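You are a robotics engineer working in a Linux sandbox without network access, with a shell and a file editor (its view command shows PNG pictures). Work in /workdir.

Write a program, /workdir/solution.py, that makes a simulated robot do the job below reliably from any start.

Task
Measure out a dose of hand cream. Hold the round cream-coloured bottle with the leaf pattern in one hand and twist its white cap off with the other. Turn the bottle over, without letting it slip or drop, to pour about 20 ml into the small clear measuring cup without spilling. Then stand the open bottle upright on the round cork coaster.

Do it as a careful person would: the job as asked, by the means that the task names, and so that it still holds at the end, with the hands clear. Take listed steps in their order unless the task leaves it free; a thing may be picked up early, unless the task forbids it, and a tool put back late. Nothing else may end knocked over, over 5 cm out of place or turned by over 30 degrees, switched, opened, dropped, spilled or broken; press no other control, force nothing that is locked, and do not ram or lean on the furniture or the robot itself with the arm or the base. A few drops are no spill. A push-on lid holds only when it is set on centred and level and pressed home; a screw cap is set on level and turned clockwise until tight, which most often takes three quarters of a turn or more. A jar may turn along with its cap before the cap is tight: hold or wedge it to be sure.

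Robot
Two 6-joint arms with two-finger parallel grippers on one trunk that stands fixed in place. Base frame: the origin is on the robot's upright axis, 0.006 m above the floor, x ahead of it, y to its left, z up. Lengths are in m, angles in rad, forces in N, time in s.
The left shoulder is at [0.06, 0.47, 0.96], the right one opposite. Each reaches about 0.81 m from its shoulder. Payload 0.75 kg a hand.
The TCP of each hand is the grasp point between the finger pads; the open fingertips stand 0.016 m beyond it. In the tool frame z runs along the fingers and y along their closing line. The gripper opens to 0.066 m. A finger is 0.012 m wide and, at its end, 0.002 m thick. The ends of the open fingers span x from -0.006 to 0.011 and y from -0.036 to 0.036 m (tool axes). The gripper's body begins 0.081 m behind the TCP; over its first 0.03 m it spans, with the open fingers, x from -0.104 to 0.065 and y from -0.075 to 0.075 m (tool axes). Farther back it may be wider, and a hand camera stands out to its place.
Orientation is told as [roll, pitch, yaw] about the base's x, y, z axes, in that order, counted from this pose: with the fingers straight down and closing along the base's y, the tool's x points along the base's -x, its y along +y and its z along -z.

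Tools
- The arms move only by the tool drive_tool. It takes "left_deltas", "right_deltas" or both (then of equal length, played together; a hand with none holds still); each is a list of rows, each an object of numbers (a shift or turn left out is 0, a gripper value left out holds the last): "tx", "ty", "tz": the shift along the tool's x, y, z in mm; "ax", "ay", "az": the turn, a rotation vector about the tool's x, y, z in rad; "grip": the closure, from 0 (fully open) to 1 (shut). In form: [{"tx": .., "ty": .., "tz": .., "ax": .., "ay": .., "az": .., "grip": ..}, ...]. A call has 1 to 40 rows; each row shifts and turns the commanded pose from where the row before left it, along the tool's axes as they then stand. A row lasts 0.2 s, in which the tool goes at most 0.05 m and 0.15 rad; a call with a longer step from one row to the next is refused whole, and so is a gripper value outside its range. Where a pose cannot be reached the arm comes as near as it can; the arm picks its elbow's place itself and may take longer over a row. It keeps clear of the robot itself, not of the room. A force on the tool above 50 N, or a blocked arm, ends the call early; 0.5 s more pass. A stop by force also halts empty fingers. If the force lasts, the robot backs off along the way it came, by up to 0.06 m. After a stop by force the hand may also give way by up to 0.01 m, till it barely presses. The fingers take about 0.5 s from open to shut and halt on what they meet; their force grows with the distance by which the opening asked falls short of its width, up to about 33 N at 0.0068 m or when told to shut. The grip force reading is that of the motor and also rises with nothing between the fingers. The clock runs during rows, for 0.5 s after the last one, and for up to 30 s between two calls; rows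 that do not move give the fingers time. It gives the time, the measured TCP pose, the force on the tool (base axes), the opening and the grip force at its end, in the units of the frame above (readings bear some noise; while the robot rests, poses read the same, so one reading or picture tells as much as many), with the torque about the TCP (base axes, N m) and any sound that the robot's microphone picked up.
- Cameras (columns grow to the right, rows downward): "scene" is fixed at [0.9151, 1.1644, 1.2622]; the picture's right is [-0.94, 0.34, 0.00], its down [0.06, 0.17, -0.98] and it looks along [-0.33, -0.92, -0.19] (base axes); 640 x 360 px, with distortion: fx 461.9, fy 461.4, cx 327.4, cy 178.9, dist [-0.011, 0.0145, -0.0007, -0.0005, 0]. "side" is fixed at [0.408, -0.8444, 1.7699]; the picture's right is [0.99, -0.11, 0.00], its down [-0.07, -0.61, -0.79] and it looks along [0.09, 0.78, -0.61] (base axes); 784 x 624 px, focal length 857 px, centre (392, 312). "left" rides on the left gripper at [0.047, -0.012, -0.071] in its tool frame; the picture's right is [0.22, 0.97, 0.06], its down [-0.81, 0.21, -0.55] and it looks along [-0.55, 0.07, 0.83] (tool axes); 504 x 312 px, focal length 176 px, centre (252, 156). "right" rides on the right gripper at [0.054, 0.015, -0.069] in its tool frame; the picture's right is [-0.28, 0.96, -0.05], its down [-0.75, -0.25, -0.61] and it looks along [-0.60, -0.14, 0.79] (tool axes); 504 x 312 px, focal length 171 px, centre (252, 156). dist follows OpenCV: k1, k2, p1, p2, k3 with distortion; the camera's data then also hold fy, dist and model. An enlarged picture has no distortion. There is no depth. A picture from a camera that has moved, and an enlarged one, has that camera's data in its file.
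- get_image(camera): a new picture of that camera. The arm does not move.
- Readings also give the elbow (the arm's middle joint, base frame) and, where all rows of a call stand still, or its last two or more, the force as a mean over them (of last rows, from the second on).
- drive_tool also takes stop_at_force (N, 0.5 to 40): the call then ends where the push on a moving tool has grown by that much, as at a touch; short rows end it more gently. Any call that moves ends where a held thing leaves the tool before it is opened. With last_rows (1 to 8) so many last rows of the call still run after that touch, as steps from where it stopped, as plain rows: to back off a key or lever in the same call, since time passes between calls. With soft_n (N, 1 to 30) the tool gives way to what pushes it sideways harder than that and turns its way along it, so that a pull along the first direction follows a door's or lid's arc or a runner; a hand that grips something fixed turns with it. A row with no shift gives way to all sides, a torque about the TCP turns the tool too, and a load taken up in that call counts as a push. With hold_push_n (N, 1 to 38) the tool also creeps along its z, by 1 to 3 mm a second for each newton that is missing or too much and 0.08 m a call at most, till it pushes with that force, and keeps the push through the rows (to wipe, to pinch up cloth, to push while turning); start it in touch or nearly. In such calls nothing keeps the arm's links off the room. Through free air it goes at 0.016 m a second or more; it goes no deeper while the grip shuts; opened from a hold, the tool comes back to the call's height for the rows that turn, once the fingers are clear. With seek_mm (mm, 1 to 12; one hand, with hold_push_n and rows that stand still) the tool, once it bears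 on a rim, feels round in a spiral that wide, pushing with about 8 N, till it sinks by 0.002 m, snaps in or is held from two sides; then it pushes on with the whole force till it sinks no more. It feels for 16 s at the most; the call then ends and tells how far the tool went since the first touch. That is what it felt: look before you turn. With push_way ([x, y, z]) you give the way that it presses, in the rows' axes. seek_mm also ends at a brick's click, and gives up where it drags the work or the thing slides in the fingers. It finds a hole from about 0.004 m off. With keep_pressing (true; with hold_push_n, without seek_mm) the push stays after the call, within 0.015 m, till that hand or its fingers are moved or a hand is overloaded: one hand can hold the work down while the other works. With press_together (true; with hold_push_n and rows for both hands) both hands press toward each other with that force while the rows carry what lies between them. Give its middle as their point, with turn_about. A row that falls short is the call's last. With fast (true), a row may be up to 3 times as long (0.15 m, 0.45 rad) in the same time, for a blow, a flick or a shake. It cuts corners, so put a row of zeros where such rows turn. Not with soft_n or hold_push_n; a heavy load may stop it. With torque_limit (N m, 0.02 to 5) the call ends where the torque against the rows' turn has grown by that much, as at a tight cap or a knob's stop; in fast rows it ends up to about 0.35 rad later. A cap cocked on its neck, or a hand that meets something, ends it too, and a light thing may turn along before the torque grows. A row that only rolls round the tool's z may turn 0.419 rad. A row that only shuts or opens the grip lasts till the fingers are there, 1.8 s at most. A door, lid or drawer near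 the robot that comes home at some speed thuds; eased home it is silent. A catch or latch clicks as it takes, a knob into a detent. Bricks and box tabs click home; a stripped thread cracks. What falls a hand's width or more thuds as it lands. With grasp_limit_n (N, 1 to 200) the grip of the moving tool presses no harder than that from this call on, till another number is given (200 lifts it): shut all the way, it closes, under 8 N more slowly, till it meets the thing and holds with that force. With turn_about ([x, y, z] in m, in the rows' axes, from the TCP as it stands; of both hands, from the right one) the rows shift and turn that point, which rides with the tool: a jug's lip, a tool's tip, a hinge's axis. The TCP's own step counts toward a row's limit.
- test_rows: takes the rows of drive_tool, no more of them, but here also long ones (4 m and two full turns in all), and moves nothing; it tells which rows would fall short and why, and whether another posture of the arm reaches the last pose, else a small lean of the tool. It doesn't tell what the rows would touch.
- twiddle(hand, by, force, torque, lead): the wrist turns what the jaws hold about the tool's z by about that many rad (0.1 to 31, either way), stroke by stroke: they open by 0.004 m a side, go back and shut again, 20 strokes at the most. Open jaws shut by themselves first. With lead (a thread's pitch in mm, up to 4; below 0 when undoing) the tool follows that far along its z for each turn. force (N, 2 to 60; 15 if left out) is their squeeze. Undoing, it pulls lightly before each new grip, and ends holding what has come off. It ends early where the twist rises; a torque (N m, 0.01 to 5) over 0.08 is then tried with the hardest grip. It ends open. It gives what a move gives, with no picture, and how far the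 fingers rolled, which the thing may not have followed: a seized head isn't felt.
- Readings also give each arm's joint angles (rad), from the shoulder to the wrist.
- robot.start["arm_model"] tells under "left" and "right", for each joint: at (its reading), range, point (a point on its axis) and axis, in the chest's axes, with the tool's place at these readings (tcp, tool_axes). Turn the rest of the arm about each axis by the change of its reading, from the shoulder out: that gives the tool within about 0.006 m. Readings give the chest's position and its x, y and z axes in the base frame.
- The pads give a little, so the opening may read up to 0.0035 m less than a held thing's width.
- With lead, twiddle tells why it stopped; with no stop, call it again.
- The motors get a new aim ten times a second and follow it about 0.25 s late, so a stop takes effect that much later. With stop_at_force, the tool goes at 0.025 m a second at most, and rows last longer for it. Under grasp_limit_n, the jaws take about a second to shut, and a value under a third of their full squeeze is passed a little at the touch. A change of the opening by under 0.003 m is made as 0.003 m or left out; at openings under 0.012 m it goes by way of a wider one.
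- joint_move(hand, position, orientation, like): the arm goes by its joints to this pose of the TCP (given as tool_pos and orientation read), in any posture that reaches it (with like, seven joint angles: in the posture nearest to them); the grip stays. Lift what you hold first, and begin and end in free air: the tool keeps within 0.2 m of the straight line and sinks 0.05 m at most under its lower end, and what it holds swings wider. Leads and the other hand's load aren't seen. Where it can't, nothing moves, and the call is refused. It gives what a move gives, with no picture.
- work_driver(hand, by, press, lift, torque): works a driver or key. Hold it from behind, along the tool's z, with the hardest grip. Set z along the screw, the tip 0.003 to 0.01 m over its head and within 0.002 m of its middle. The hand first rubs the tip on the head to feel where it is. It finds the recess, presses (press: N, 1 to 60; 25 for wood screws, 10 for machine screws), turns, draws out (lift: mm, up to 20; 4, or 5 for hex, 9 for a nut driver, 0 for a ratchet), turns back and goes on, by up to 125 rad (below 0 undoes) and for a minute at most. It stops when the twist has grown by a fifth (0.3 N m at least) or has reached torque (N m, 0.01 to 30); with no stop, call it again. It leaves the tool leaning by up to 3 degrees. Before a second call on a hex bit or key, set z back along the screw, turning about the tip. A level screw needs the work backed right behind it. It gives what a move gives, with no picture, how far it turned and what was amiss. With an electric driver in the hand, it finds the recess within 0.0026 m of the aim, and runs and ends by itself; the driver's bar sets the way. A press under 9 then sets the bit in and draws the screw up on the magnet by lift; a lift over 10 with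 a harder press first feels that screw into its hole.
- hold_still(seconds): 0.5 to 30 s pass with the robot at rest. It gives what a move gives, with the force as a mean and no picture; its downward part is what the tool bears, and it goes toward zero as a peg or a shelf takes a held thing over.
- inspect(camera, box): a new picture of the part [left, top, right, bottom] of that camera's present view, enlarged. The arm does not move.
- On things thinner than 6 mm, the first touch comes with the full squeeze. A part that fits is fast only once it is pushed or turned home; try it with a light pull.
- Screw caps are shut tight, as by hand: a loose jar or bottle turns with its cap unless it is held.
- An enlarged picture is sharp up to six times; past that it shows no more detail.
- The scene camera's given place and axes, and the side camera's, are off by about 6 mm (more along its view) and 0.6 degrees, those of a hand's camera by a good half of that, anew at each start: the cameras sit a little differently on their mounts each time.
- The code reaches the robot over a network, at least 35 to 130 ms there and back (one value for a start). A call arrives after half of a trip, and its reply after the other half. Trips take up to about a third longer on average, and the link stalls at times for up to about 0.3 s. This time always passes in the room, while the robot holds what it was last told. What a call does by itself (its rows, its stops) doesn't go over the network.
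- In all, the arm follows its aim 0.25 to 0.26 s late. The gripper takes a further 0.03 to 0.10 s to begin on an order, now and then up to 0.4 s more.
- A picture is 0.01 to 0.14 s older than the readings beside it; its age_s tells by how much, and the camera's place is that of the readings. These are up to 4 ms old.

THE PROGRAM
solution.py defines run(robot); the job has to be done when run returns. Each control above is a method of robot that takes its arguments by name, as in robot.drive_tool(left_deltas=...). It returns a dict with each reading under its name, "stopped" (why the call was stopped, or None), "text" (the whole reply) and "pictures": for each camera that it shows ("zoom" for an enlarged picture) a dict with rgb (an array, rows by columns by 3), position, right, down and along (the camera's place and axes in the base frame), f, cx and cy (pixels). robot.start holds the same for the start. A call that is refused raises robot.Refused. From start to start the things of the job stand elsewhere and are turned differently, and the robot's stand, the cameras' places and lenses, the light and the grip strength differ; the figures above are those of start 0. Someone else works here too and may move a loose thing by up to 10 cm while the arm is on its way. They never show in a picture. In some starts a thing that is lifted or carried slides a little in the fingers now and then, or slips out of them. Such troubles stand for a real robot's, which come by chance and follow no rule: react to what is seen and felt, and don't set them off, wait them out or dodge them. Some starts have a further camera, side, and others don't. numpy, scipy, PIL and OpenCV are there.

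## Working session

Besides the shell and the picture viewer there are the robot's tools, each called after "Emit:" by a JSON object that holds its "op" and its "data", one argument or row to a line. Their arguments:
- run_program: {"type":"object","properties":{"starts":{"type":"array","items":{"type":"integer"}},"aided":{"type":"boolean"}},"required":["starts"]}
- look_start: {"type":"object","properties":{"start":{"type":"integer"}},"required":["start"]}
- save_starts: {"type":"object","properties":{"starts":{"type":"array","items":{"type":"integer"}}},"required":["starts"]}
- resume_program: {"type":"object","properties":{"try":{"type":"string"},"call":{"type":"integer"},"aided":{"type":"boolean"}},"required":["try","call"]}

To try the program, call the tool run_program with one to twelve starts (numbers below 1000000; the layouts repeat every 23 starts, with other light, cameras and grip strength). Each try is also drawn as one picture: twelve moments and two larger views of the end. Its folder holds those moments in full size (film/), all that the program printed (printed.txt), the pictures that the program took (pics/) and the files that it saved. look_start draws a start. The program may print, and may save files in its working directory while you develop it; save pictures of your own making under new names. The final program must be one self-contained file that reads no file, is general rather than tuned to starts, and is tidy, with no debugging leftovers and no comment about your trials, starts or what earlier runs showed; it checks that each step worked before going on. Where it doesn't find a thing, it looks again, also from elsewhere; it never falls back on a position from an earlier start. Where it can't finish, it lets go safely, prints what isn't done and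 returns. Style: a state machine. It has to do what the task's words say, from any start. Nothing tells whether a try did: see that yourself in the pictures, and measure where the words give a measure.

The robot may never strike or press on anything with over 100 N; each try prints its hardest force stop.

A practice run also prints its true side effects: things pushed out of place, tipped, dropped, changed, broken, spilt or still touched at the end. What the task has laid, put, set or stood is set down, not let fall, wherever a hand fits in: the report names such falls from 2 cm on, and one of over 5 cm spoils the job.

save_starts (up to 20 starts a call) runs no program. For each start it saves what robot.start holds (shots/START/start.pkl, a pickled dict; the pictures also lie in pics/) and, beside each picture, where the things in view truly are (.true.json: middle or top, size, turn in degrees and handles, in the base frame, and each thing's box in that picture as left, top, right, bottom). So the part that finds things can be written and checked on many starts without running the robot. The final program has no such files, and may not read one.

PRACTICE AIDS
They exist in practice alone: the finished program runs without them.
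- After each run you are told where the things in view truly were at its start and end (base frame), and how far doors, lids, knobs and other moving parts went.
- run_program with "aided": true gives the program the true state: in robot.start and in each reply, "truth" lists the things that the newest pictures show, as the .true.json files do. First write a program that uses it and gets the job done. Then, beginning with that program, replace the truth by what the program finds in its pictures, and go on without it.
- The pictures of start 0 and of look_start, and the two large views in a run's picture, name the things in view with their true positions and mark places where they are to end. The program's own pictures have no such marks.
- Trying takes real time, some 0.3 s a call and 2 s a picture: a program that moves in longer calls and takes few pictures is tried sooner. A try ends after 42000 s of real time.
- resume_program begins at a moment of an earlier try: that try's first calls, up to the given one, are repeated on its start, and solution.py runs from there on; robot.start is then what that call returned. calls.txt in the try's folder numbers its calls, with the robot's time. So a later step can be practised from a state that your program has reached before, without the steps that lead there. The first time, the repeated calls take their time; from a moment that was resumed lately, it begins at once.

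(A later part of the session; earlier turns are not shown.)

```bash
cd /workdir && wc -l src/*.py && cat src/a_geometry.py src/b_arm.py src/c_view.py
```

```text
  150 src/a_geometry.py
  115 src/b_arm.py
  205 src/c_view.py
  164 src/d_world.py
  183 src/e_rig.py
   46 src/f_gauge.py
  117 src/g_scene.py
  150 src/h_hands.py
  109 src/i_cap.py
  120 src/j_pour.py
  217 src/k_job.py
 1576 total
import time
from functools import cached_property

import cv2
import numpy as np
from scipy import ndimage
from scipy.spatial.transform import Rotation

UP = np.array([0.0, 0.0, 1.0])
DEG = np.pi / 180
HANDS = ("left", "right")
OTHER = {"left": "right", "right": "left"}
SIDE = {"left": 1, "right": -1}


class Trouble(Exception):
    """A step did not work."""


class Moved(Trouble):
    """A thing, named by the argument, is not where the running step took it to be."""


class Slipped(Trouble):
    """The bottle has left the fingers."""


# ---------------------------------------------------------------------------- geometry

def norm(v):
    return np.linalg.norm(v, axis=-1)


def unit(v):
    return v / (np.linalg.norm(v, axis=-1, keepdims=True) + 1e-12)


def rot(v):
    return cv2.Rodrigues(np.asarray(v, float))[0]


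def skew(v):
    return np.array([[0, -v[2], v[1]], [v[2], 0, -v[0]], [-v[1], v[0], 0]])


def angle(a, b):
    return np.arccos(np.clip(unit(a) @ unit(b), -1, 1))


def across(axis):
    """Two unit vectors at right angles to the axis and to each other."""
    first = unit(skew(axis) @ np.eye(3)[np.argmin(np.abs(axis))])
    return np.array([first, skew(axis) @ first])


class Shape:
    """A solid of revolution, given as (radius, height) pairs in mm from its foot up."""

    def __init__(self, kind, profile_mm, step=0.003):
        self.kind, self.step = kind, step
        self.profile = np.array(profile_mm, float) / 1000
        self.radius, self.height = self.profile[:, 0].max(), self.profile[-1, 1]

    def outline(self, eye, foot, axis):
        """Points and outward normals of the silhouette as seen from the eye."""
        rise = (eye - foot) @ axis
        toward = eye - foot - rise * axis
        away, toward = norm(toward) + 1e-9, unit(toward)
        closed = np.vstack([[0, 0], self.profile, [0, self.height]])
        out_r, out_h = (unit(np.diff(closed, axis=0))[:, ::-1] * [1, -1]).T
        cos = (out_r * closed[:-1, 0] + out_h * (closed[:-1, 1] - rise)) / (out_r * away + 1e-12)
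        grazing = np.arccos(np.clip(cos, -1, 1))
        path = np.column_stack([np.repeat(self.profile, 2, 0), np.repeat(grazing, 2)[1:-1]])
        legs = np.diff(path, axis=0)
        length = np.hypot(norm(legs[:, :2]), legs[:, 2] * path[:-1, 0])
        length[1::2] *= np.abs(cos[1:-1]) < 1
        run = np.r_[0, np.cumsum(length)]
        count = max(4, int(run[-1] / self.step))
        at = (np.arange(count) + 0.5) / count * run[-1]
        leg = np.searchsorted(run, at) - 1
        half = path[leg] + legs[leg] * ((at - run[leg]) / length[leg])[:, None]
        r, h, turn = np.vstack([half, half[::-1] * [1, 1, -1]]).T
        spoke = np.outer(np.cos(turn), toward) + np.outer(np.sin(turn), skew(axis) @ toward)
        points = foot + spoke * r[:, None] + np.outer(h, axis)
        rays = unit(points - eye)
        normals = unit(np.cross(spoke @ skew(axis), rays))
        core = foot + np.outer(np.clip(h, 0.002, self.height - 0.002), axis)
        normals *= np.sign(np.sum(normals * (points - core), 1))[:, None]
        depths = 0.008 * np.sinh(np.linspace(-3.7, 3.7, 41))
        beside = (points + 0.0007 * normals)[:, None] + rays[:, None] * depths[:, None]
        free = ~self.contains(beside, foot, axis).any(1)
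        return points[free], normals[free]

    def contains(self, points, foot, axis, margin=0.0):
        h = (points - foot) @ axis
        r = norm(points - foot - h[..., None] * axis)
        return r < np.interp(h, self.profile[:, 1], self.profile[:, 0] + margin, left=0, right=0)


class Fingertip:
    """The three edges that outline an open finger's end in its hand's camera."""
    kind, radius, height = "finger", 0.012, 0.0
    EDGES_MM = (((12.8, 8.8, -1.8), (9.0, 1.2, 16.5), (1, 0, 0)),
                ((9.0, 0.1, 16.5), (-1.0, 0.0, 16.5), (0, -1, 1)),
                ((-1.0, 0.0, 16.5), (-7.1, 1.7, -0.8), (-1, -1, 0)))

    def __init__(self, side, tool_axes):
        self.to_base = tool_axes * [1, side, 1]

    def outline(self, eye, foot, axis):
        points, normals = [], []
        for start, end, outward in np.array(self.EDGES_MM) @ self.to_base.T / 1000:
            edge = foot + np.linspace(start, end, 18)[2:-2]
            normal = unit(np.cross(end - start, edge - eye))
            points.append(edge)
            normals.append(normal * np.sign(normal @ outward)[:, None])
        return np.vstack(points), np.vstack(normals)


class PartlyHidden:
    """A shape's outline from a height up, less what the bottle hides, unless that is most of it."""

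    def __init__(self, shape, bottle, lowest=-1.0):
        self.shape, self.bottle, self.lowest = shape, bottle, lowest
        self.kind, self.radius, self.height = shape.kind, shape.radius, shape.height

    def outline(self, eye, foot, axis):
        points, normals = self.shape.outline(eye, foot, axis)
        sight = np.linspace(points, points + (eye - points) * min(1, 0.35 / norm(eye - foot)), 60)
        free = ~CAPPED.contains(sight, *self.bottle, margin=0.002).any(0)
        kept = (free | (free.mean() < 0.45)) & ((points - foot) @ axis > self.lowest)
        return points[kept], normals[kept]


BODY_MM = [(27.4, 0), (29.6, 1.3), (30, 3.5), (30, 32.7), (30.3, 33.7), (30.3, 100), (29.2, 107),
           (27.2, 112), (13.1, 135.7), (12, 139.4), (12, 149.5), (15, 149.8)]
CAPPED = Shape("bottle", BODY_MM + [(15, 168.8), (14.5, 170.1)])
OPENED = Shape("bottle", BODY_MM + [(15, 151.5), (12, 152), (12, 167)])
CAP = Shape("bottle", [(15, 0), (15, 14.7), (14.5, 16)], 0.0015)
CUP = Shape("cup", [(16.9, 0), (18.2, 1.6), (24.05, 54.6)], 0.002)
COASTER = Shape("coaster", [(46.1, 0), (46.2, 3.3), (45.7, 4.8)])

# Bounds on log(red / green), log(green / blue) and log(green / the wood's green).
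COLOURS = {"bottle": ((-0.2, -0.1, 0.5), (0.17, 0.38, 2.5)),
           "cup": ((-0.12, -0.2, 0.3), (0.3, 0.27, 1.7)),
           "coaster": ((0.04, 0.22, 0.12), (0.42, 0.75, 1.1))}


def grid(xs, ys, z):
    return np.stack(np.broadcast_arrays(xs[:, None], ys[None], z), -1)


# ---------------------------------------------------------------------------- arms

class Arm:
    """An arm as its motors read it.

    A stance is (x, y, z, pitch, roll): the fingers point away from the shoulder, in the arm's
    upright plane, pitched down from level and rolled about themselves. Round things need no more,
    and the wrist may pass through straight without flipping.
    """
    JOINTS = [0, 1, 3, 4, 5, 6]
    # Reading less command of each joint in degrees: empty and loaded, after turning forth and back.
    LAGS = (((-0.1, 0.2, 0.1, 0, -0.1, -0.3), (0.2, 1.3, 0.7, 0, 0.3, 0.3)),
            ((-0.1, 0.6, 0.3, 0, 0.1, -0.6), (0.2, 2.6, 1.1, 0, 0.5, 0.3)))

    def __init__(self, name, start):
        model = start["arm_model"][name]
        chest = np.array(start["chest position"])
        self.name = name
        self.at, self.limits, self.points, self.axes = (
            np.array(model[key], float)[self.JOINTS] for key in ("at", "range", "point", "axis"))
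        self.points, self.axes = self.points + chest, unit(self.axes)
        self.tcp = model["tcp"] + chest
        self.tool_axes = Rotation.from_matrix(np.array(model["tool_axes"]).T).as_matrix()
        self.shoulder = self.points[1]
        links = np.diff([self.shoulder, self.points[2], self.points[4], self.tcp], axis=0)
        self.lengths = norm(links)
        self.mirror = np.sign(self.axes[0, 2])
        outward = np.cross(self.axes[1], UP)
        self.zero = self.at[[1, 2, 4]] - np.diff(np.r_[0, np.arctan2(links @ outward, links[:, 2])])
        self.zero = (self.zero + np.pi) % (2 * np.pi) - np.pi
        self.read(start)
        self.aim = self.stance()  # the commanded stance
        self.sure = False         # whether that is known exactly
        self.loaded = False       # whether the hand bears the bottle
        self.lags = np.array(self.LAGS) * DEG

    def chain(self, joints):
        """Points and axes of the joints, and the tool's place and axes."""
        turn, shift, points, axes = np.eye(3), np.zeros(3), [], []
        for point, axis, change in zip(self.points, self.axes, joints - self.at):
            points.append(turn @ point + shift)
            axes.append(turn @ axis)
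            step = rot(axes[-1] * change)
            turn, shift = step @ turn, step @ (shift - points[-1]) + points[-1]
        return np.array(points), np.array(axes), turn @ self.tcp + shift, turn @ self.tool_axes

    def read(self, reply):
        self.joints = np.array(reply[self.name + "_joint angles"])[self.JOINTS]
        self.width = reply[self.name + "_gripper_width"]
        self.force = np.array(reply.get(self.name + "_mean force", reply[self.name + "_contact_force"]))
        tool_axes = Rotation.from_euler("xyz", reply[self.name + "_orientation"]).as_matrix()
        self.sharpen(np.array(reply[self.name + "_tool_pos"]), tool_axes * [-1, 1, -1])

    def sharpen(self, position, tool_axes):
        """Refines the coarsely rounded joint angles by the tool's pose."""
        points, axes, tcp, now = self.chain(self.joints)
        slope = np.vstack([np.cross(axes, tcp - points).T * 10, axes.T * 2, np.eye(6) * 0.3])
        miss = np.r_[(position - tcp) * 10, Rotation.from_matrix(tool_axes @ now.T).as_rotvec() * 2]
        self.joints = self.joints + np.linalg.lstsq(slope, np.r_[miss, np.zeros(6)], rcond=None)[0]

    def heading(self, point):
        """The level direction from the shoulder to a point."""
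        return unit(np.r_[point[:2] - self.shoulder[:2], 0])

    def distance(self, point):
        return norm(point[:2] - self.shoulder[:2])

    def axes_at(self, stance):
        ahead = self.heading(stance)
        z, y = ahead * np.cos(stance[3]) - UP * np.sin(stance[3]), skew(UP) @ ahead
        return np.column_stack([skew(y) @ z, y, z]) @ rot([0, 0, stance[4]])

    def stance(self, joints=None):
        """The stance nearest to some joint angles, or to the present readings."""
        _, _, tcp, tool_axes = self.chain(self.joints if joints is None else joints)
        pitch = np.arctan2(-tool_axes[2, 2], tool_axes[:, 2] @ self.heading(tcp))
        rolled = self.axes_at(np.r_[tcp, pitch, 0]).T @ tool_axes
        return np.r_[tcp, pitch, np.arctan2(rolled[1, 0], rolled[0, 0])]

    def joints_at(self, stance):
        upper, fore, hand = self.lengths
        out = self.distance(stance) - hand * np.cos(stance[3])
        up = stance[2] - self.shoulder[2] + hand * np.sin(stance[3])
        cos = (out ** 2 + up ** 2 - upper ** 2 - fore ** 2) / (2 * upper * fore)
        bend = np.arccos(np.clip(cos, -1, 1))
        lean = np.arctan2(out, up) - np.arctan2(fore * np.sin(bend), upper + fore * np.cos(bend))
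        shoulder, elbow, wrist = self.zero + [lean, bend, np.pi / 2 + stance[3] - lean - bend]
        ahead = self.heading(stance)
        swing = np.arctan2(ahead[1], ahead[0])
        return np.array([swing * self.mirror, shoulder, elbow, 0, wrist, stance[4] * self.mirror])

    def reaches(self, stance, slack=0.04):
        joints = self.joints_at(stance)
        inside = (joints > self.limits[:, 0] + slack) & (joints < self.limits[:, 1] - slack)
        return inside.all() and joints[2] - self.zero[1] > 0.12 + 2 * slack

    def aim_for(self, stance):
        """The command under which sag and friction leave the readings at a stance."""
        wanted, now = self.joints_at(stance), self.joints_at(self.stance())
        forth, back = self.lags[int(self.loaded)]
        lag = np.clip(now - self.joints_at(self.aim), forth - 0.5 * DEG, back + DEG)
        lag = np.where(wanted - now > 0.1 * DEG, np.minimum(lag, forth), lag)
        lag = np.where(wanted - now < -0.1 * DEG, np.maximum(lag, back), lag)
        return self.stance(wanted - lag)

    def note_lags(self, before):
        """Learns the lags of the joints that have turned freely since an earlier stance."""
        now = self.joints_at(self.stance())
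        turned, lag = now - self.joints_at(before), now - self.joints_at(self.aim)
        lags, usual = self.lags[int(self.loaded)], np.array(self.LAGS[int(self.loaded)]) * DEG
        telling = np.array([turned > 0.3 * DEG, turned < -0.3 * DEG])
        telling &= np.abs(lag - usual) < 0.3 * DEG + 0.8 * np.ptp(usual, axis=0)
        lags += 0.6 * telling * (lag - lags)


# ---------------------------------------------------------------------------- pictures

def picture_pose(picture):
    axes = np.column_stack([picture["right"], picture["down"], picture["along"]])
    return np.array(picture["position"], float), Rotation.from_matrix(axes).as_matrix()


class Lens:
    """A pinhole camera at a place."""

    def __init__(self, picture, eye, axes):
        self.eye, self.axes, self.f = eye, axes, float(picture["f"])
        self.centre = np.array([picture["cx"], picture["cy"]], float) - 0.5
        self.size = np.array(picture["rgb"].shape[1::-1])

    def project(self, points):
        local = (points - self.eye) @ self.axes
        return local[..., :2] / np.maximum(local[..., 2:], 1e-3) * self.f + self.centre

    def ray(self, pixels):
        flat = (np.asarray(pixels) - self.centre) / self.f
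        return unit(np.concatenate([flat, np.ones_like(flat[..., :1])], -1) @ self.axes.T)

    def inside(self, pixels, margin=3):
        return ((pixels >= margin) & (pixels <= self.size - 1 - margin)).all(-1)

    def pixels_per_metre(self, point):
        return self.f / max((point - self.eye) @ self.axes[:, 2], 0.04)

    def contour(self, shape, foot, axis):
        """The silhouette's points, their pixels and their normals in the picture."""
        points, normals = shape.outline(self.eye, foot, axis)
        return points, self.project(points), unit((normals @ self.axes)[:, :2])


class Match:
    """A shape's outline laid on a picture."""

    def __init__(self, view, shape, foot, axis, share=0.0, seen=0.0, evidence=None):
        self.view, self.shape, self.foot, self.axis = view, shape, foot, axis
        self.share = share        # part of the outline in view that lies on edges
        self.seen = seen          # part of the whole outline that does
        self.evidence = evidence  # what the edges say about shift, turn and size

    def holds(self, seen):
        """Whether enough of the outline was found, round something of the right hue."""
        if self.seen < seen or self.share < 0.6:
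            return False
        pixels = self.view.contour(self.shape, self.foot, self.axis)[1]
        pixels = 0.7 * pixels + 0.3 * self.view.project(self.foot + self.axis * self.shape.height / 2)
        hues = self.view.sample(self.view.tints, pixels)[self.view.inside(pixels), :2]
        low, high = np.array(COLOURS[self.shape.kind])[:, :2]
        return np.sum(((hues > low - 0.05) & (hues < high + 0.08)).all(1)) > 0.4 * len(hues)


class View(Lens):
    """A picture, with the means to find outlines in it."""

    def __init__(self, picture, eye, axes, camera=None, moment=None):
        super().__init__(picture, eye, axes)
        self.camera, self.moment = camera, moment
        self.rgb = np.ascontiguousarray(picture["rgb"])
        if "dist" in picture:
            ideal = np.array([[self.f, 0, self.centre[0]], [0, self.f, self.centre[1]], [0, 0, 1]])
            real = ideal.copy()
            real[1, 1] = picture["fy"]
            self.rgb = cv2.undistort(self.rgb, real, np.array(picture["dist"], float), None, ideal)
        lab = cv2.cvtColor(self.rgb.astype("f4") / 255, cv2.COLOR_RGB2Lab)
        self.lab = cv2.GaussianBlur(lab, (0, 0), 0.8) * np.float32([1, 1.5, 1.5])

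    @staticmethod
    def sample(image, pixels):
        grid = np.asarray(pixels, "f4").reshape(-1, pixels.shape[-2], 2)
        values = cv2.remap(image, grid, None, cv2.INTER_LINEAR, borderMode=cv2.BORDER_REPLICATE)
        return values.reshape(pixels.shape[:-1] + image.shape[2:])

    @cached_property
    def tints(self):
        """log(red / green), log(green / blue) and log(green) at each pixel."""
        red, green, blue = cv2.split(np.log(cv2.GaussianBlur(self.rgb.astype("f4"), (0, 0), 1) + 4))
        return np.dstack([red - green, green - blue, green])

    @cached_property
    def wood(self):
        """The tints of the sideboard, which is the commonest reddish thing."""
        reddish = self.tints[self.tints[..., 0] > 0.22]
        return np.median(reddish if len(reddish) else self.tints[0], axis=0)

    def coloured_like(self, shape, pixels):
        low, high = COLOURS[shape.kind]
        tints = self.sample(self.tints, pixels) - self.wood * [0, 0, 1]
        return ((tints > low) & (tints < high)).all(-1) & self.inside(pixels)

    def wooden(self, pixels):
        off = self.sample(self.tints, pixels) - self.wood
        alike = (off > [-0.5 * self.wood[0], -0.6, -0.8]) & (off < [0.4, 0.35, 0.7])
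        return alike.all(-1) & self.inside(pixels)

    def edges(self, pixels, normals, spread):
        """How far along each normal the likeliest edge lies, and a weight for it."""
        steps = np.arange(-int(2 * spread) - 3, int(2 * spread) + 4.0)
        lines = pixels[:, None] + steps[:, None] * normals[:, None]
        sideways = (normals[:, ::-1] * [1, -1])[:, None]
        colour = np.mean([self.sample(self.lab, lines + s * sideways) for s in (-1.5, 0, 1.5)], 0)
        change = norm(colour[:, 2:] - colour[:, :-2])
        before, here, after, steps = change[:, :-2], change[:, 1:-1], change[:, 2:], steps[2:-2]
        peak = (here >= after) & (here > before) & (here > 2)
        merit = peak * here / (here + 8) * np.exp(-0.5 * (steps / spread) ** 2)
        best = np.arange(len(pixels)), merit.argmax(1)
        bend = np.minimum((before - 2 * here + after)[best], -1e-6)
        offset = steps[best[1]] + peak[best] * 0.5 * (before - after)[best] / bend
        return offset, (peak * here / (here + 4))[best]

    def grain(self, shrink=1.0, blur=0.9):
        """Edge direction at each pixel as (cos, sin) of twice its angle, faded where edges are weak."""
        small = cv2.resize(self.lab, None, fx=shrink, fy=shrink, interpolation=cv2.INTER_AREA)
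        small = cv2.GaussianBlur(small, (0, 0), blur)
        dx, dy = cv2.Sobel(small, -1, 1, 0) / 4, cv2.Sobel(small, -1, 0, 1) / 4
        xx, yy, xy = (dx * dx).sum(-1), (dy * dy).sum(-1), (dx * dy).sum(-1)
        return np.dstack([xx - yy, 2 * xy]) / (xx + yy + 16)[..., None]

    def hunt(self, shape, level):
        """Places all over the sideboard that have a shape's colour and outline, the best first."""
        shrink = min(1.0, 380 / self.pixels_per_metre(np.array([0.6, 0, level])))
        grain, found = self.grain(shrink), []
        steps = grid(np.arange(-0.03, 0.03, 0.004), np.arange(-0.03, 0.03, 0.004), 0).reshape(-1, 1, 3)
        core = UP * shape.height * 0.45
        for foot in grid(np.arange(0.33, 0.9, 0.06), np.arange(-0.75, 0.8, 0.06), level).reshape(-1, 3):
            shifts = steps[self.coloured_like(shape, self.project(foot + core + steps))[:, 0]]
            if len(shifts):
                points, _, normals = self.contour(shape, foot, UP)
                pixels = self.project(points + shifts)
                doubled = np.column_stack([2 * normals[:, 0] ** 2 - 1, 2 * normals.prod(1)])
                edge = np.sum(self.sample(grain, (pixels + 0.5) * shrink - 0.5) * doubled, -1)
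                inner = self.project(0.6 * points + 0.4 * (foot + core) + shifts)
                lowest = points[points[:, 2] < points[:, 2].min() + 0.04]
                around = self.project(1.4 * lowest - 0.4 * foot + shifts)
                score = (np.mean(edge * self.inside(pixels), 1) * self.coloured_like(shape, inner).mean(1)
                         * np.minimum(0.4 + self.wooden(around).mean(1), 1))
                found.append((score.max(), foot + shifts[score.argmax(), 0]))
        found.sort(key=lambda entry: -entry[0])
        return [(score, foot) for k, (score, foot) in enumerate(found[:8])
                if score > 0.15 and all(norm(foot - other) > 0.05 for _, other in found[:k])]

    def search(self, shape, foot, axis, reach, turn=0.0, scale=0.0):
        """Slides the outline over the picture, by up to `reach` metres, to where it fits best."""
        middle = foot + axis * shape.height / 2
        extent = np.ptp(np.clip(self.contour(shape, foot, axis)[1], 0, self.size), axis=0).max()
        shrink = min(1.0, (110 if shape.height > 0.1 else 50) / max(extent, 1))
        span = int(reach * self.pixels_per_metre(middle) * shrink) + 1
        grain = np.pad(self.grain(shrink), ((2 * span, 2 * span), (2 * span, 2 * span), (0, 0)))
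        cos, sin = grain[..., 0].copy(), grain[..., 1].copy()
        far = np.add.outer(*[np.linspace(-1, 1, 2 * span + 1, dtype="f4") ** 2] * 2)
        found = []
        for twist in np.linspace(-turn, turn, 2 * round(turn / 0.05) + 1) * (turn > 0.025):
            for stretch in 1 + np.linspace(-scale, scale, 2 * round(scale / 0.06) + 1) * (scale > 0.03):
                tilted = rot(unit(middle - self.eye) * twist) @ axis
                centre = self.eye + (middle - self.eye) * stretch
                base = centre - tilted * shape.height / 2
                _, pixels, normals = self.contour(shape, base, tilted)
                corners = np.round((pixels + 0.5) * shrink - 0.5).astype(int) + span
                score = np.zeros_like(far)
                for (x, y), (nx, ny) in zip(corners, normals.astype("f4")):
                    window = np.s_[max(y, 0):max(y + len(far), 0), max(x, 0):max(x + len(far), 0)]
                    if cos[window].shape == far.shape:
                        score += cos[window] * (nx * nx - ny * ny) + sin[window] * (2 * nx * ny)
                score = score / len(pixels) - 0.04 * far
                y, x = np.unravel_index(score.argmax(), score.shape)
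                slide = self.axes[:, :2] @ [x - span, y - span] / shrink / self.pixels_per_metre(centre)
                found.append((score[y, x], base + slide, tilted))
        return max(found, key=lambda entry: entry[0])[1:]

    def fit(self, shape, foot, axis, tilt=0.05, capture=0.003):
        """Draws the outline onto the edges that lie within about `capture` metres of it."""
        first_foot, first_axis = foot, axis
        scale = self.pixels_per_metre(foot + axis * shape.height / 2)
        stiffness = np.diag([0.02 ** -2] * 3 + [tilt ** -2] * 2)
        for spread in np.geomspace(max(capture * scale, 2.5), max(0.0005 * scale, 1.2), 7):
            points, pixels, normals = self.contour(shape, foot, axis)
            shown = self.inside(pixels)
            if shown.sum() < 8:
                return Match(self, shape, foot, axis)
            points, pixels, normals = points[shown], pixels[shown], normals[shown]
            offset, weight = self.edges(pixels, normals, spread)
            local, sideways = (points - self.eye) @ self.axes, across(axis)
            pull = np.column_stack([normals, -np.sum(normals * local[:, :2], 1) / local[:, 2]])
            pull = pull * (self.f / local[:, 2:]) @ self.axes.T
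            levers = points - foot
            slope = np.column_stack([pull, np.cross(levers, pull) @ sideways.T])
            back = stiffness @ np.r_[first_foot - foot, sideways @ skew(axis) @ first_axis]
            step = np.zeros(5)
            for _ in range(4):
                trust = weight / (1 + ((offset - slope @ step) / (0.6 * spread)) ** 2) ** 2
                weighted = slope.T * trust / spread ** 2
                step = np.linalg.solve(weighted @ slope + stiffness, weighted @ offset + back)
            foot, axis = foot + step[:3], rot(step[3:] @ sideways) @ axis
        left = offset - slope @ step
        good = (weight > 0) & (np.abs(left) < 0.8 * spread)
        rows = np.column_stack([pull @ self.axes, np.cross(levers, pull) @ self.axes,
                                np.sum(levers * pull, 1), -left])
        noise = np.hypot(0.15, 0.00012 * scale) * np.sqrt(len(shown))
        evidence = np.linalg.qr(rows * (np.sqrt(trust) * good)[:, None] / noise, mode="r")[:7]
        return Match(self, shape, foot, axis, good.mean(), good.sum() / len(shown), evidence)
```

```bash
cd /workdir && cat src/d_world.py src/e_rig.py src/f_gauge.py
```

```text
# ---------------------------------------------------------------------------- calibration

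class Place:
    """Where a thing is for a while: standing on the sideboard, or fixed in a hand."""

    def __init__(self, unknowns, hand=None, axis=UP, raised=0.0):
        self.unknowns, self.hand, self.axis, self.raised = unknowns, hand, axis, raised


class World:
    """One least-squares estimate of the arms' and cameras' errors and of the things' places.

    Every sighting adds to it. Poses come with their twist (shift at the origin, then turn) for a
    change of each unknown. A moment holds each arm's joint readings and whether it bears the bottle.
    """

    def __init__(self, arms, pictures):
        self.arms, self.sightings = arms, []
        self.values, self.priors, self.spreads = np.zeros(0), np.zeros(0), np.zeros(0)
        self.covariance = np.zeros((0, 0))
        self.offsets = {h: self.add(0, np.array([0.7, 0.7, 0.7, 2.5, 1.5, 2.5]) * DEG) for h in HANDS}
        self.bases = {h: self.add(0, [0.004] * 3) for h in HANDS}
        self.flexes = {h: self.add(0, np.array([0.06, 0.08, 0.3]) * DEG) for h in HANDS}
        self.sizes = {kind: self.add(0, [0.015]) for kind in ("bottle", "cup", "coaster")}
        self.sizes["finger"] = self.add(0, [1e-4])
        self.top = self.add(arms["left"].shoulder[2] - 0.08, [0.02])
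        self.mounts, self.mount_errors = {}, {}
        for name, picture in pictures.items():
            eye, axes = picture_pose(picture)
            if name in HANDS:
                _, _, tcp, tool_axes = arms[name].chain(arms[name].joints)
                self.mounts[name] = tool_axes.T @ (eye - tcp), tool_axes.T @ axes
                self.mount_errors[name] = self.add(0, [0.003, 0.003, 0.005] + [0.3 * DEG] * 3)
            else:
                self.mounts[name] = eye, axes
                self.mount_errors[name] = self.add(0, [0.005, 0.005, 0.009] + [0.45 * DEG] * 3)

    def add(self, value, spread):
        """New unknowns with their prior; returns their slice."""
        first, value = len(self.values), value + np.zeros(len(spread))
        self.values, self.priors = np.r_[self.values, value], np.r_[self.priors, value]
        self.spreads = np.r_[self.spreads, spread]
        self.covariance = np.pad(self.covariance, (0, len(spread)))
        self.covariance[first:, first:] = np.diag(np.square(spread))
        return slice(first, len(self.values))

    def standing(self, foot, spread=0.1, raised=0.0):
        return Place(self.add(foot[:2], [spread] * 2), raised=raised)

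    def held(self, hand, foot, axis, spread=0.005, tilt=0.08):
        """A place in a hand; foot and axis are in the tool's frame."""
        return Place(self.add(np.r_[foot, 0, 0], np.r_[np.ones(3) * spread, tilt, tilt]), hand, axis)

    @property
    def table(self):
        return self.values[self.top][0]

    def now(self):
        return {name: (arm.joints, arm.loaded) for name, arm in self.arms.items()}

    def tool(self, hand, moment=None):
        """The true place and axes of a tool."""
        joints, loaded = (moment or self.now())[hand]
        arm, bending = self.arms[hand], [1, 2, 4]
        points, axes, tcp, _ = arm.chain(joints)
        masses = np.array([0.8, 0.7, 0.8, 0.25 * loaded])
        centres = np.array([points[1] + points[2], points[2] + points[4], points[4] + tcp, 2 * tcp]) / 2
        torques = np.array([9.8 * axes[j] @ skew(UP) @ (masses[k:] @ (centres[k:] - points[j]))
                            for k, j in enumerate(bending)])
        joints = joints + self.values[self.offsets[hand]]
        joints[bending] += self.values[self.flexes[hand]] * torques
        points, axes, tcp, tool_axes = arm.chain(joints)
        shift = self.values[self.bases[hand]]
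        screws = np.hstack([np.cross(points + shift, axes), axes]).T
        twist = np.zeros((6, len(self.values)))
        twist[:, self.offsets[hand]] = screws
        twist[:, self.flexes[hand]] = screws[:, bending] * torques
        twist[:3, self.bases[hand]] = np.eye(3)
        return tcp + shift, tool_axes, twist

    def camera(self, name, moment=None):
        (eye, axes), error = self.mounts[name], self.values[self.mount_errors[name]]
        eye, axes = eye + axes @ error[:3], axes @ rot(error[3:])
        twist = np.zeros((6, len(self.values)))
        if name in HANDS:
            tcp, tool_axes, twist = self.tool(name, moment)
            eye, axes = tcp + tool_axes @ eye, tool_axes @ axes
        twist[:, self.mount_errors[name]] = np.block([[axes, skew(eye) @ axes], [0 * axes, axes]])
        return eye, axes, twist

    def in_hand(self, place):
        """Foot and axis of a held thing in the tool's frame."""
        values = self.values[place.unknowns]
        return values[:3].copy(), rot(values[3:] @ across(place.axis)) @ place.axis

    def pose(self, place, moment=None):
        """Foot and axis of a thing in the base frame."""
        if place.hand is None:
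            twist = np.zeros((6, len(self.values)))
            twist[:2, place.unknowns], twist[2, self.top] = np.eye(2), 1
            return np.r_[self.values[place.unknowns], self.table + place.raised], place.axis, twist
        tcp, tool_axes, twist = self.tool(place.hand, moment)
        foot, axis = self.in_hand(place)
        foot, sideways = tcp + tool_axes @ foot, tool_axes @ across(place.axis).T
        twist[:, place.unknowns] = np.block([[tool_axes, skew(foot) @ sideways],
                                             [0 * tool_axes, sideways]])
        return foot, tool_axes @ axis, twist

    def expected(self, camera, place, moment):
        """Foot and axis in a camera's frame, and their slope."""
        eye, axes, camera_twist = self.camera(camera, moment)
        foot, axis, twist = self.pose(place, moment)
        shift, turn = np.split(twist - camera_twist, 2)
        slope = np.vstack([axes.T @ (shift - skew(foot) @ turn), axes.T @ turn])
        return axes.T @ (foot - eye), axes.T @ axis, slope

    def doubt(self, camera, place):
        """How unsure a thing's look from a camera is: sideways, in depth and in turn."""
        slope = self.expected(camera, place, None)[2]
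        spread = np.sqrt(np.sum(slope @ self.covariance * slope, 1))
        return spread[:2].max(), spread[2], spread[3:].max()

    def misfit(self, sighting):
        """A sighting's residuals in standard deviations, and their slope."""
        camera, moment, place, kind, seen_foot, seen_axis, evidence = sighting
        foot, axis, slope = self.expected(camera, place, moment)
        size = np.zeros(len(self.values))
        size[self.sizes[kind]] = 1
        miss = evidence @ np.r_[foot - seen_foot, skew(seen_axis) @ axis, size @ self.values, 1]
        slope = evidence[:, :7] @ np.vstack([slope, size])
        play = np.hstack([slope[:, self.offsets[h]] * [4, 5, 5, 12, 12, 12] for h in HANDS]) * 1e-4
        whiten = np.linalg.inv(np.linalg.cholesky(np.eye(len(miss)) + play @ play.T))
        return whiten @ miss, whiten @ slope

    @staticmethod
    def sighting(match, place):
        view = match.view
        return (view.camera, view.moment, place, match.shape.kind,
                (match.foot - view.eye) @ view.axes, match.axis @ view.axes, match.evidence)

    def surprise(self, match, place):
        """By how many standard deviations a match is at odds with what is known."""
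        miss, slope = self.misfit(self.sighting(match, place))
        spread = np.eye(len(miss)) + slope @ self.covariance @ slope.T
        return np.sqrt(miss @ np.linalg.solve(spread, miss))

    def learn(self, match, place):
        self.sightings.append(self.sighting(match, place))
        for sweep in range(8):
            normal = np.diag(self.spreads ** -2)
            pull = (self.priors - self.values) / self.spreads ** 2
            for sighting in self.sightings:
                miss, slope = self.misfit(sighting)
                newest = sweep < 2 and sighting is self.sightings[-1]
                trust = 1.0 if newest else 1 / (1 + miss @ miss / 20)
                normal += trust * slope.T @ slope
                pull -= trust * slope.T @ miss
            self.covariance = np.linalg.inv(normal)
            step = self.covariance @ pull
            self.values = self.values + step
            if sweep >= 2 and step @ pull < 0.3:
                break


# ---------------------------------------------------------------------------- moving and looking

class Rig:
    """Moves the arms and takes pictures, in calibrated coordinates."""

    def __init__(self, robot):
        self.robot, self.pictures = robot, dict(robot.start["pictures"])
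        self.time = robot.start["time_s"]
        self.arms = {name: Arm(name, robot.start) for name in HANDS}
        self.world = World(self.arms, self.pictures)
        self.fixed_cameras = [name for name in self.pictures if name not in HANDS]

    def call(self, control, **arguments):
        reply = getattr(self.robot, control)(**arguments)
        self.time = reply.get("time_s", self.time)
        for arm in self.arms.values():
            if arm.name + "_joint angles" in reply:
                arm.read(reply)
        return reply

    def jump(self, hand, stance):
        """Goes to a stance given outright, so that the commanded pose is known."""
        arm = self.arms[hand]
        orientation = Rotation.from_matrix(arm.axes_at(stance) * [-1, 1, -1]).as_euler("xyz")
        try:
            reply = self.call("joint_move", hand=hand, position=stance[:3].tolist(),
                              orientation=orientation.tolist(),
                              like=np.insert(arm.joints_at(stance), 2, 0).tolist())
        except self.robot.Refused:
            self.move(hand, stance)
            return
        arm.aim, arm.sure = (arm.stance(), False) if reply["stopped"] else (stance, True)

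    def drive(self, hand, stances, grip=None, **options):
        """One row to each stance. Returns why the arm was stopped, if it was."""
        arm, stopped = self.arms[hand], None
        for first in range(0, len(stances), 40):
            rows = []
            for stance in stances[first:first + 40]:
                axes = arm.axes_at(arm.aim)
                turn = Rotation.from_matrix(axes.T @ arm.axes_at(stance)).as_rotvec()
                step = np.r_[1000 * (stance - arm.aim)[:3] @ axes, turn]
                rows.append(dict(zip(("tx", "ty", "tz", "ax", "ay", "az"), step.tolist())))
                arm.aim = stance
            if grip is not None:
                rows[0]["grip"] = grip
            reply = self.call("drive_tool", **{hand + "_deltas": rows}, **options)
            stopped = reply["stopped"] or ("out of reach" if "short by" in reply["text"] else None)
            if stopped:
                arm.aim, arm.sure = arm.stance(), False
                break
        if any(arm.loaded and arm.width < 0.04 for arm in self.arms.values()):
            raise Slipped("the bottle slipped")
        return stopped

    def line(self, hand, start, end, speed=0.12, spin=0.6):
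        """The stances of a straight move, eased in and out, one for each row."""
        arm, change = self.arms[hand], end - start
        turn = norm(change[3:]) + angle(arm.heading(start), arm.heading(end))
        count = int(np.ceil(max(norm(change[:3]) / speed, turn / spin) / 0.2 + 1e-9))
        steps = np.r_[0.5, np.ones(count - 1), 0.5] if count > 1 else np.ones(1)
        return [start + change * part for part in np.cumsum(steps) / steps.sum()]

    def move(self, hand, aim, speed=0.12, spin=0.6, **options):
        """Takes the commanded pose to an aim, but never so far that the elbow straightens."""
        arm = self.arms[hand]
        for less in np.arange(0, 0.012, 0.002):
            end = aim - np.r_[less * arm.heading(aim), 0, 0]
            if arm.reaches(end, 0.005):
                return self.drive(hand, self.line(hand, arm.aim, end, speed, spin), **options)
        raise Trouble(f"a pose is out of the {hand} arm's reach")

    def go(self, hand, stance, speed=0.12, spin=0.6, **options):
        """Takes the readings to a stance through free air."""
        arm = self.arms[hand]
        before = arm.stance()
        stopped = self.move(hand, arm.aim_for(stance), speed, spin, **options)
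        if stopped:
            raise Trouble(stopped)
        arm.note_lags(before)

    def grip(self, hand, closure, **options):
        self.drive(hand, [self.arms[hand].aim] * 3, grip=closure, **options)
        return self.arms[hand].width

    def tool_at(self, hand, stance):
        """The true place and axes that the tool has when its readings are those of a stance."""
        arm = self.arms[hand]
        return self.world.tool(hand, {hand: (arm.joints_at(stance), arm.loaded)})[:2]

    def correction(self, hand, tcp, axes, goal):
        """The change of stance that takes a true tool pose to a goal."""
        point, target, direction, wanted = goal
        turn = np.zeros(2)
        pivots = np.column_stack([skew(UP) @ self.arms[hand].heading(tcp), axes[:, 2]])
        if direction is not None:
            slope = -skew(axes @ direction) @ pivots
            turn = np.linalg.solve(slope.T @ slope + 0.02 * np.eye(2), slope.T @ (wanted - axes @ direction))
        return np.r_[target - tcp - rot(pivots @ turn) @ axes @ point, turn]

    def stance_for(self, hand, goal, pitch, roll):
        """The stance, near a pitch and roll, that meets a goal.

        A goal is a point in the tool's frame and its target in the base frame, then a direction in
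        the tool's frame and the one wanted of it (or None twice, to keep pitch and roll).
        """
        stance = np.r_[goal[1], pitch, roll]
        stance[:3] -= self.arms[hand].axes_at(stance) @ goal[0]
        for _ in range(8):
            change = self.correction(hand, *self.tool_at(hand, stance), goal)
            stance = stance + change
            if norm(change) < 3e-4:
                break
        return stance

    def settle(self, hand, goal, within=0.002, tries=3):
        """Corrects till the readings meet a goal, twice as closely sideways. Returns the miss left."""
        arm = self.arms[hand]
        for attempt in range(tries + 1):
            change = self.correction(hand, *self.world.tool(hand)[:2], goal)
            miss = goal[1] - self.point(hand, goal[0])
            sideways = abs(miss @ skew(UP) @ arm.heading(arm.aim))
            if attempt == tries or (norm(miss) < within and sideways < within / 2
                                    and norm(change[3:]) < 1.2 * DEG):
                return miss
            self.go(hand, arm.stance() + change * (1.0 if attempt < 2 else 0.7), speed=0.05)

    def point(self, hand, point):
        """Where a point of a tool's frame truly is."""
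        tcp, axes, _ = self.world.tool(hand)
        return tcp + axes @ point

    def lens(self, camera, moment=None):
        return Lens(self.pictures[camera], *self.world.camera(camera, moment)[:2])

    def view(self, camera, box=None):
        """A new picture, or an enlarged one of a box."""
        if box is None:
            picture = self.call("get_image", camera=camera)["pictures"][camera]
        else:
            picture = self.call("inspect", camera=camera, box=box)["pictures"]["zoom"]
        if camera in HANDS:
            (eye, axes), (mount, mount_axes) = picture_pose(picture), self.world.mounts[camera]
            self.arms[camera].sharpen(eye - axes @ mount_axes.T @ mount, axes @ mount_axes.T)
        return View(picture, *self.world.camera(camera)[:2], camera, self.world.now())

    def zoom(self, camera, points, margin):
        """An enlarged picture of some points with a margin in metres; None if they are out of view."""
        lens = self.lens(camera)
        pixels = lens.project(points)
        if lens.inside(pixels).mean() < 0.3:
            return None
        pixels = np.clip(pixels, 0, lens.size)
        low, high = pixels.min(0), pixels.max(0)
        half = np.maximum((high - low) / 2 + margin * lens.pixels_per_metre(points.mean(0)), lens.size / 12)
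        half = np.minimum(half, lens.size / 2)
        middle = np.clip((low + high) / 2, half, lens.size - half)
        return self.view(camera, np.round(np.r_[middle - half, middle + half]).astype(int).tolist())

    def spot(self, camera, shape, place, within=0.15):
        """Looks for a thing near where it is believed to be."""
        foot, axis, _ = self.world.pose(place)
        sideways, depth, turn = self.world.doubt(camera, place)
        reach = min(3 * sideways + 0.008, within)
        view = self.zoom(camera, self.lens(camera).contour(shape, foot, axis)[0], reach)
        if view is None:
            return Match(None, shape, foot, axis)
        scale = min(2.5 * depth, 3 * within) / norm(foot - view.eye)
        tilt = 1e-4 if shape.kind == "finger" else max(turn, 0.02)
        return view.fit(shape, *view.search(shape, foot, axis, reach, 2 * turn, min(scale, 0.3)), tilt)

    def calibrate_fingers(self, hand):
        """Ties a hand's camera to its open fingertips."""
        found = 0
        for side in (-1, 1):
            place = self.world.held(hand, [0, side * self.arms[hand].width / 2, 0], UP, 0.0002, 0.003)
            match = self.spot(hand, Fingertip(side, self.world.tool(hand)[1]), place)
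            if match.seen > 0.7 and self.world.surprise(match, place) < 8:
                self.world.learn(match, place)
                found += 1
        return found == 2


# ---------------------------------------------------------------------------- the level in the cup

class Gauge:
    """Reads the cream's level where it meets the cup's far wall, seen through the opening.

    The clear wall has a pink tinge, which the cream lacks.
    """
    HEIGHTS = np.arange(0.0085, 0.0525, 0.00025)
    RADII = 0.01635 + 0.137 * (HEIGHTS - HEIGHTS[0])
    MILLILITRES = np.r_[0, np.cumsum(np.pi * RADII[1:] * RADII[:-1] * np.diff(HEIGHTS))] * 1e6
    RIM_RADIUS = 0.0218

    def __init__(self, lens, cup, bottle):
        away = unit((cup - lens.eye) * [1, 1, 0])
        turns = np.linspace(-1.25, 1.25, 41)
        spokes = np.outer(np.cos(turns), away) + np.outer(np.sin(turns), skew(UP) @ away)
        wall = cup + self.HEIGHTS[:, None, None] * UP + self.RADII[:, None, None] * spokes
        rays = lens.eye - wall
        at_rim = wall + rays * ((cup[2] + CUP.height - wall[..., 2]) / rays[..., 2])[..., None]
        on_the_way = wall[::4, :, None] + rays[::4, :, None] * np.linspace(0.1, 0.8, 30)[:, None]
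        hidden = OPENED.contains(on_the_way, *bottle, margin=0.005).any(-1).repeat(4, 0)
        self.pixels = lens.project(wall)
        self.open = (norm((at_rim - cup)[..., :2]) < self.RIM_RADIUS) & lens.inside(self.pixels) & ~hidden

    def read(self, view):
        """The amount in ml (0 while no level shows), and the share of the wall that cream covers."""
        tints = view.sample(cv2.GaussianBlur(view.tints, (0, 0), 1.2), self.pixels)
        dry = self.open & (self.HEIGHTS[:, None] > 0.038)
        if dry.sum() < 100:
            raise Trouble("the inside of the cup is hidden")
        red, yellow, light = np.moveaxis(tints - np.median(tints[dry], axis=0), -1, 0)
        pink = red - 0.5 * np.minimum(yellow, 0)
        shown = self.open & (np.abs(light) < 0.5) & (yellow < 0.07)
        cream = np.clip((np.percentile(pink[shown], 75) - pink - 0.055) / 0.025, -1, 1) * shown
        covered = (cream > 0.5).sum() / shown.sum()
        score = np.cumsum(cream, axis=0)
        top, wet = score.argmax(0), score.max(0) > 3
        if wet.sum() < 10:
            return 0.0, covered
        level = int(np.percentile(top[wet], 35))
        telling = shown[max(level - 6, 0)]
        if (wet & telling).sum() < max(10, 0.8 * telling.sum()):
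            return 0.0, covered
        return self.MILLILITRES[top[wet & (np.abs(top - level) < 16)]].mean(), covered
```

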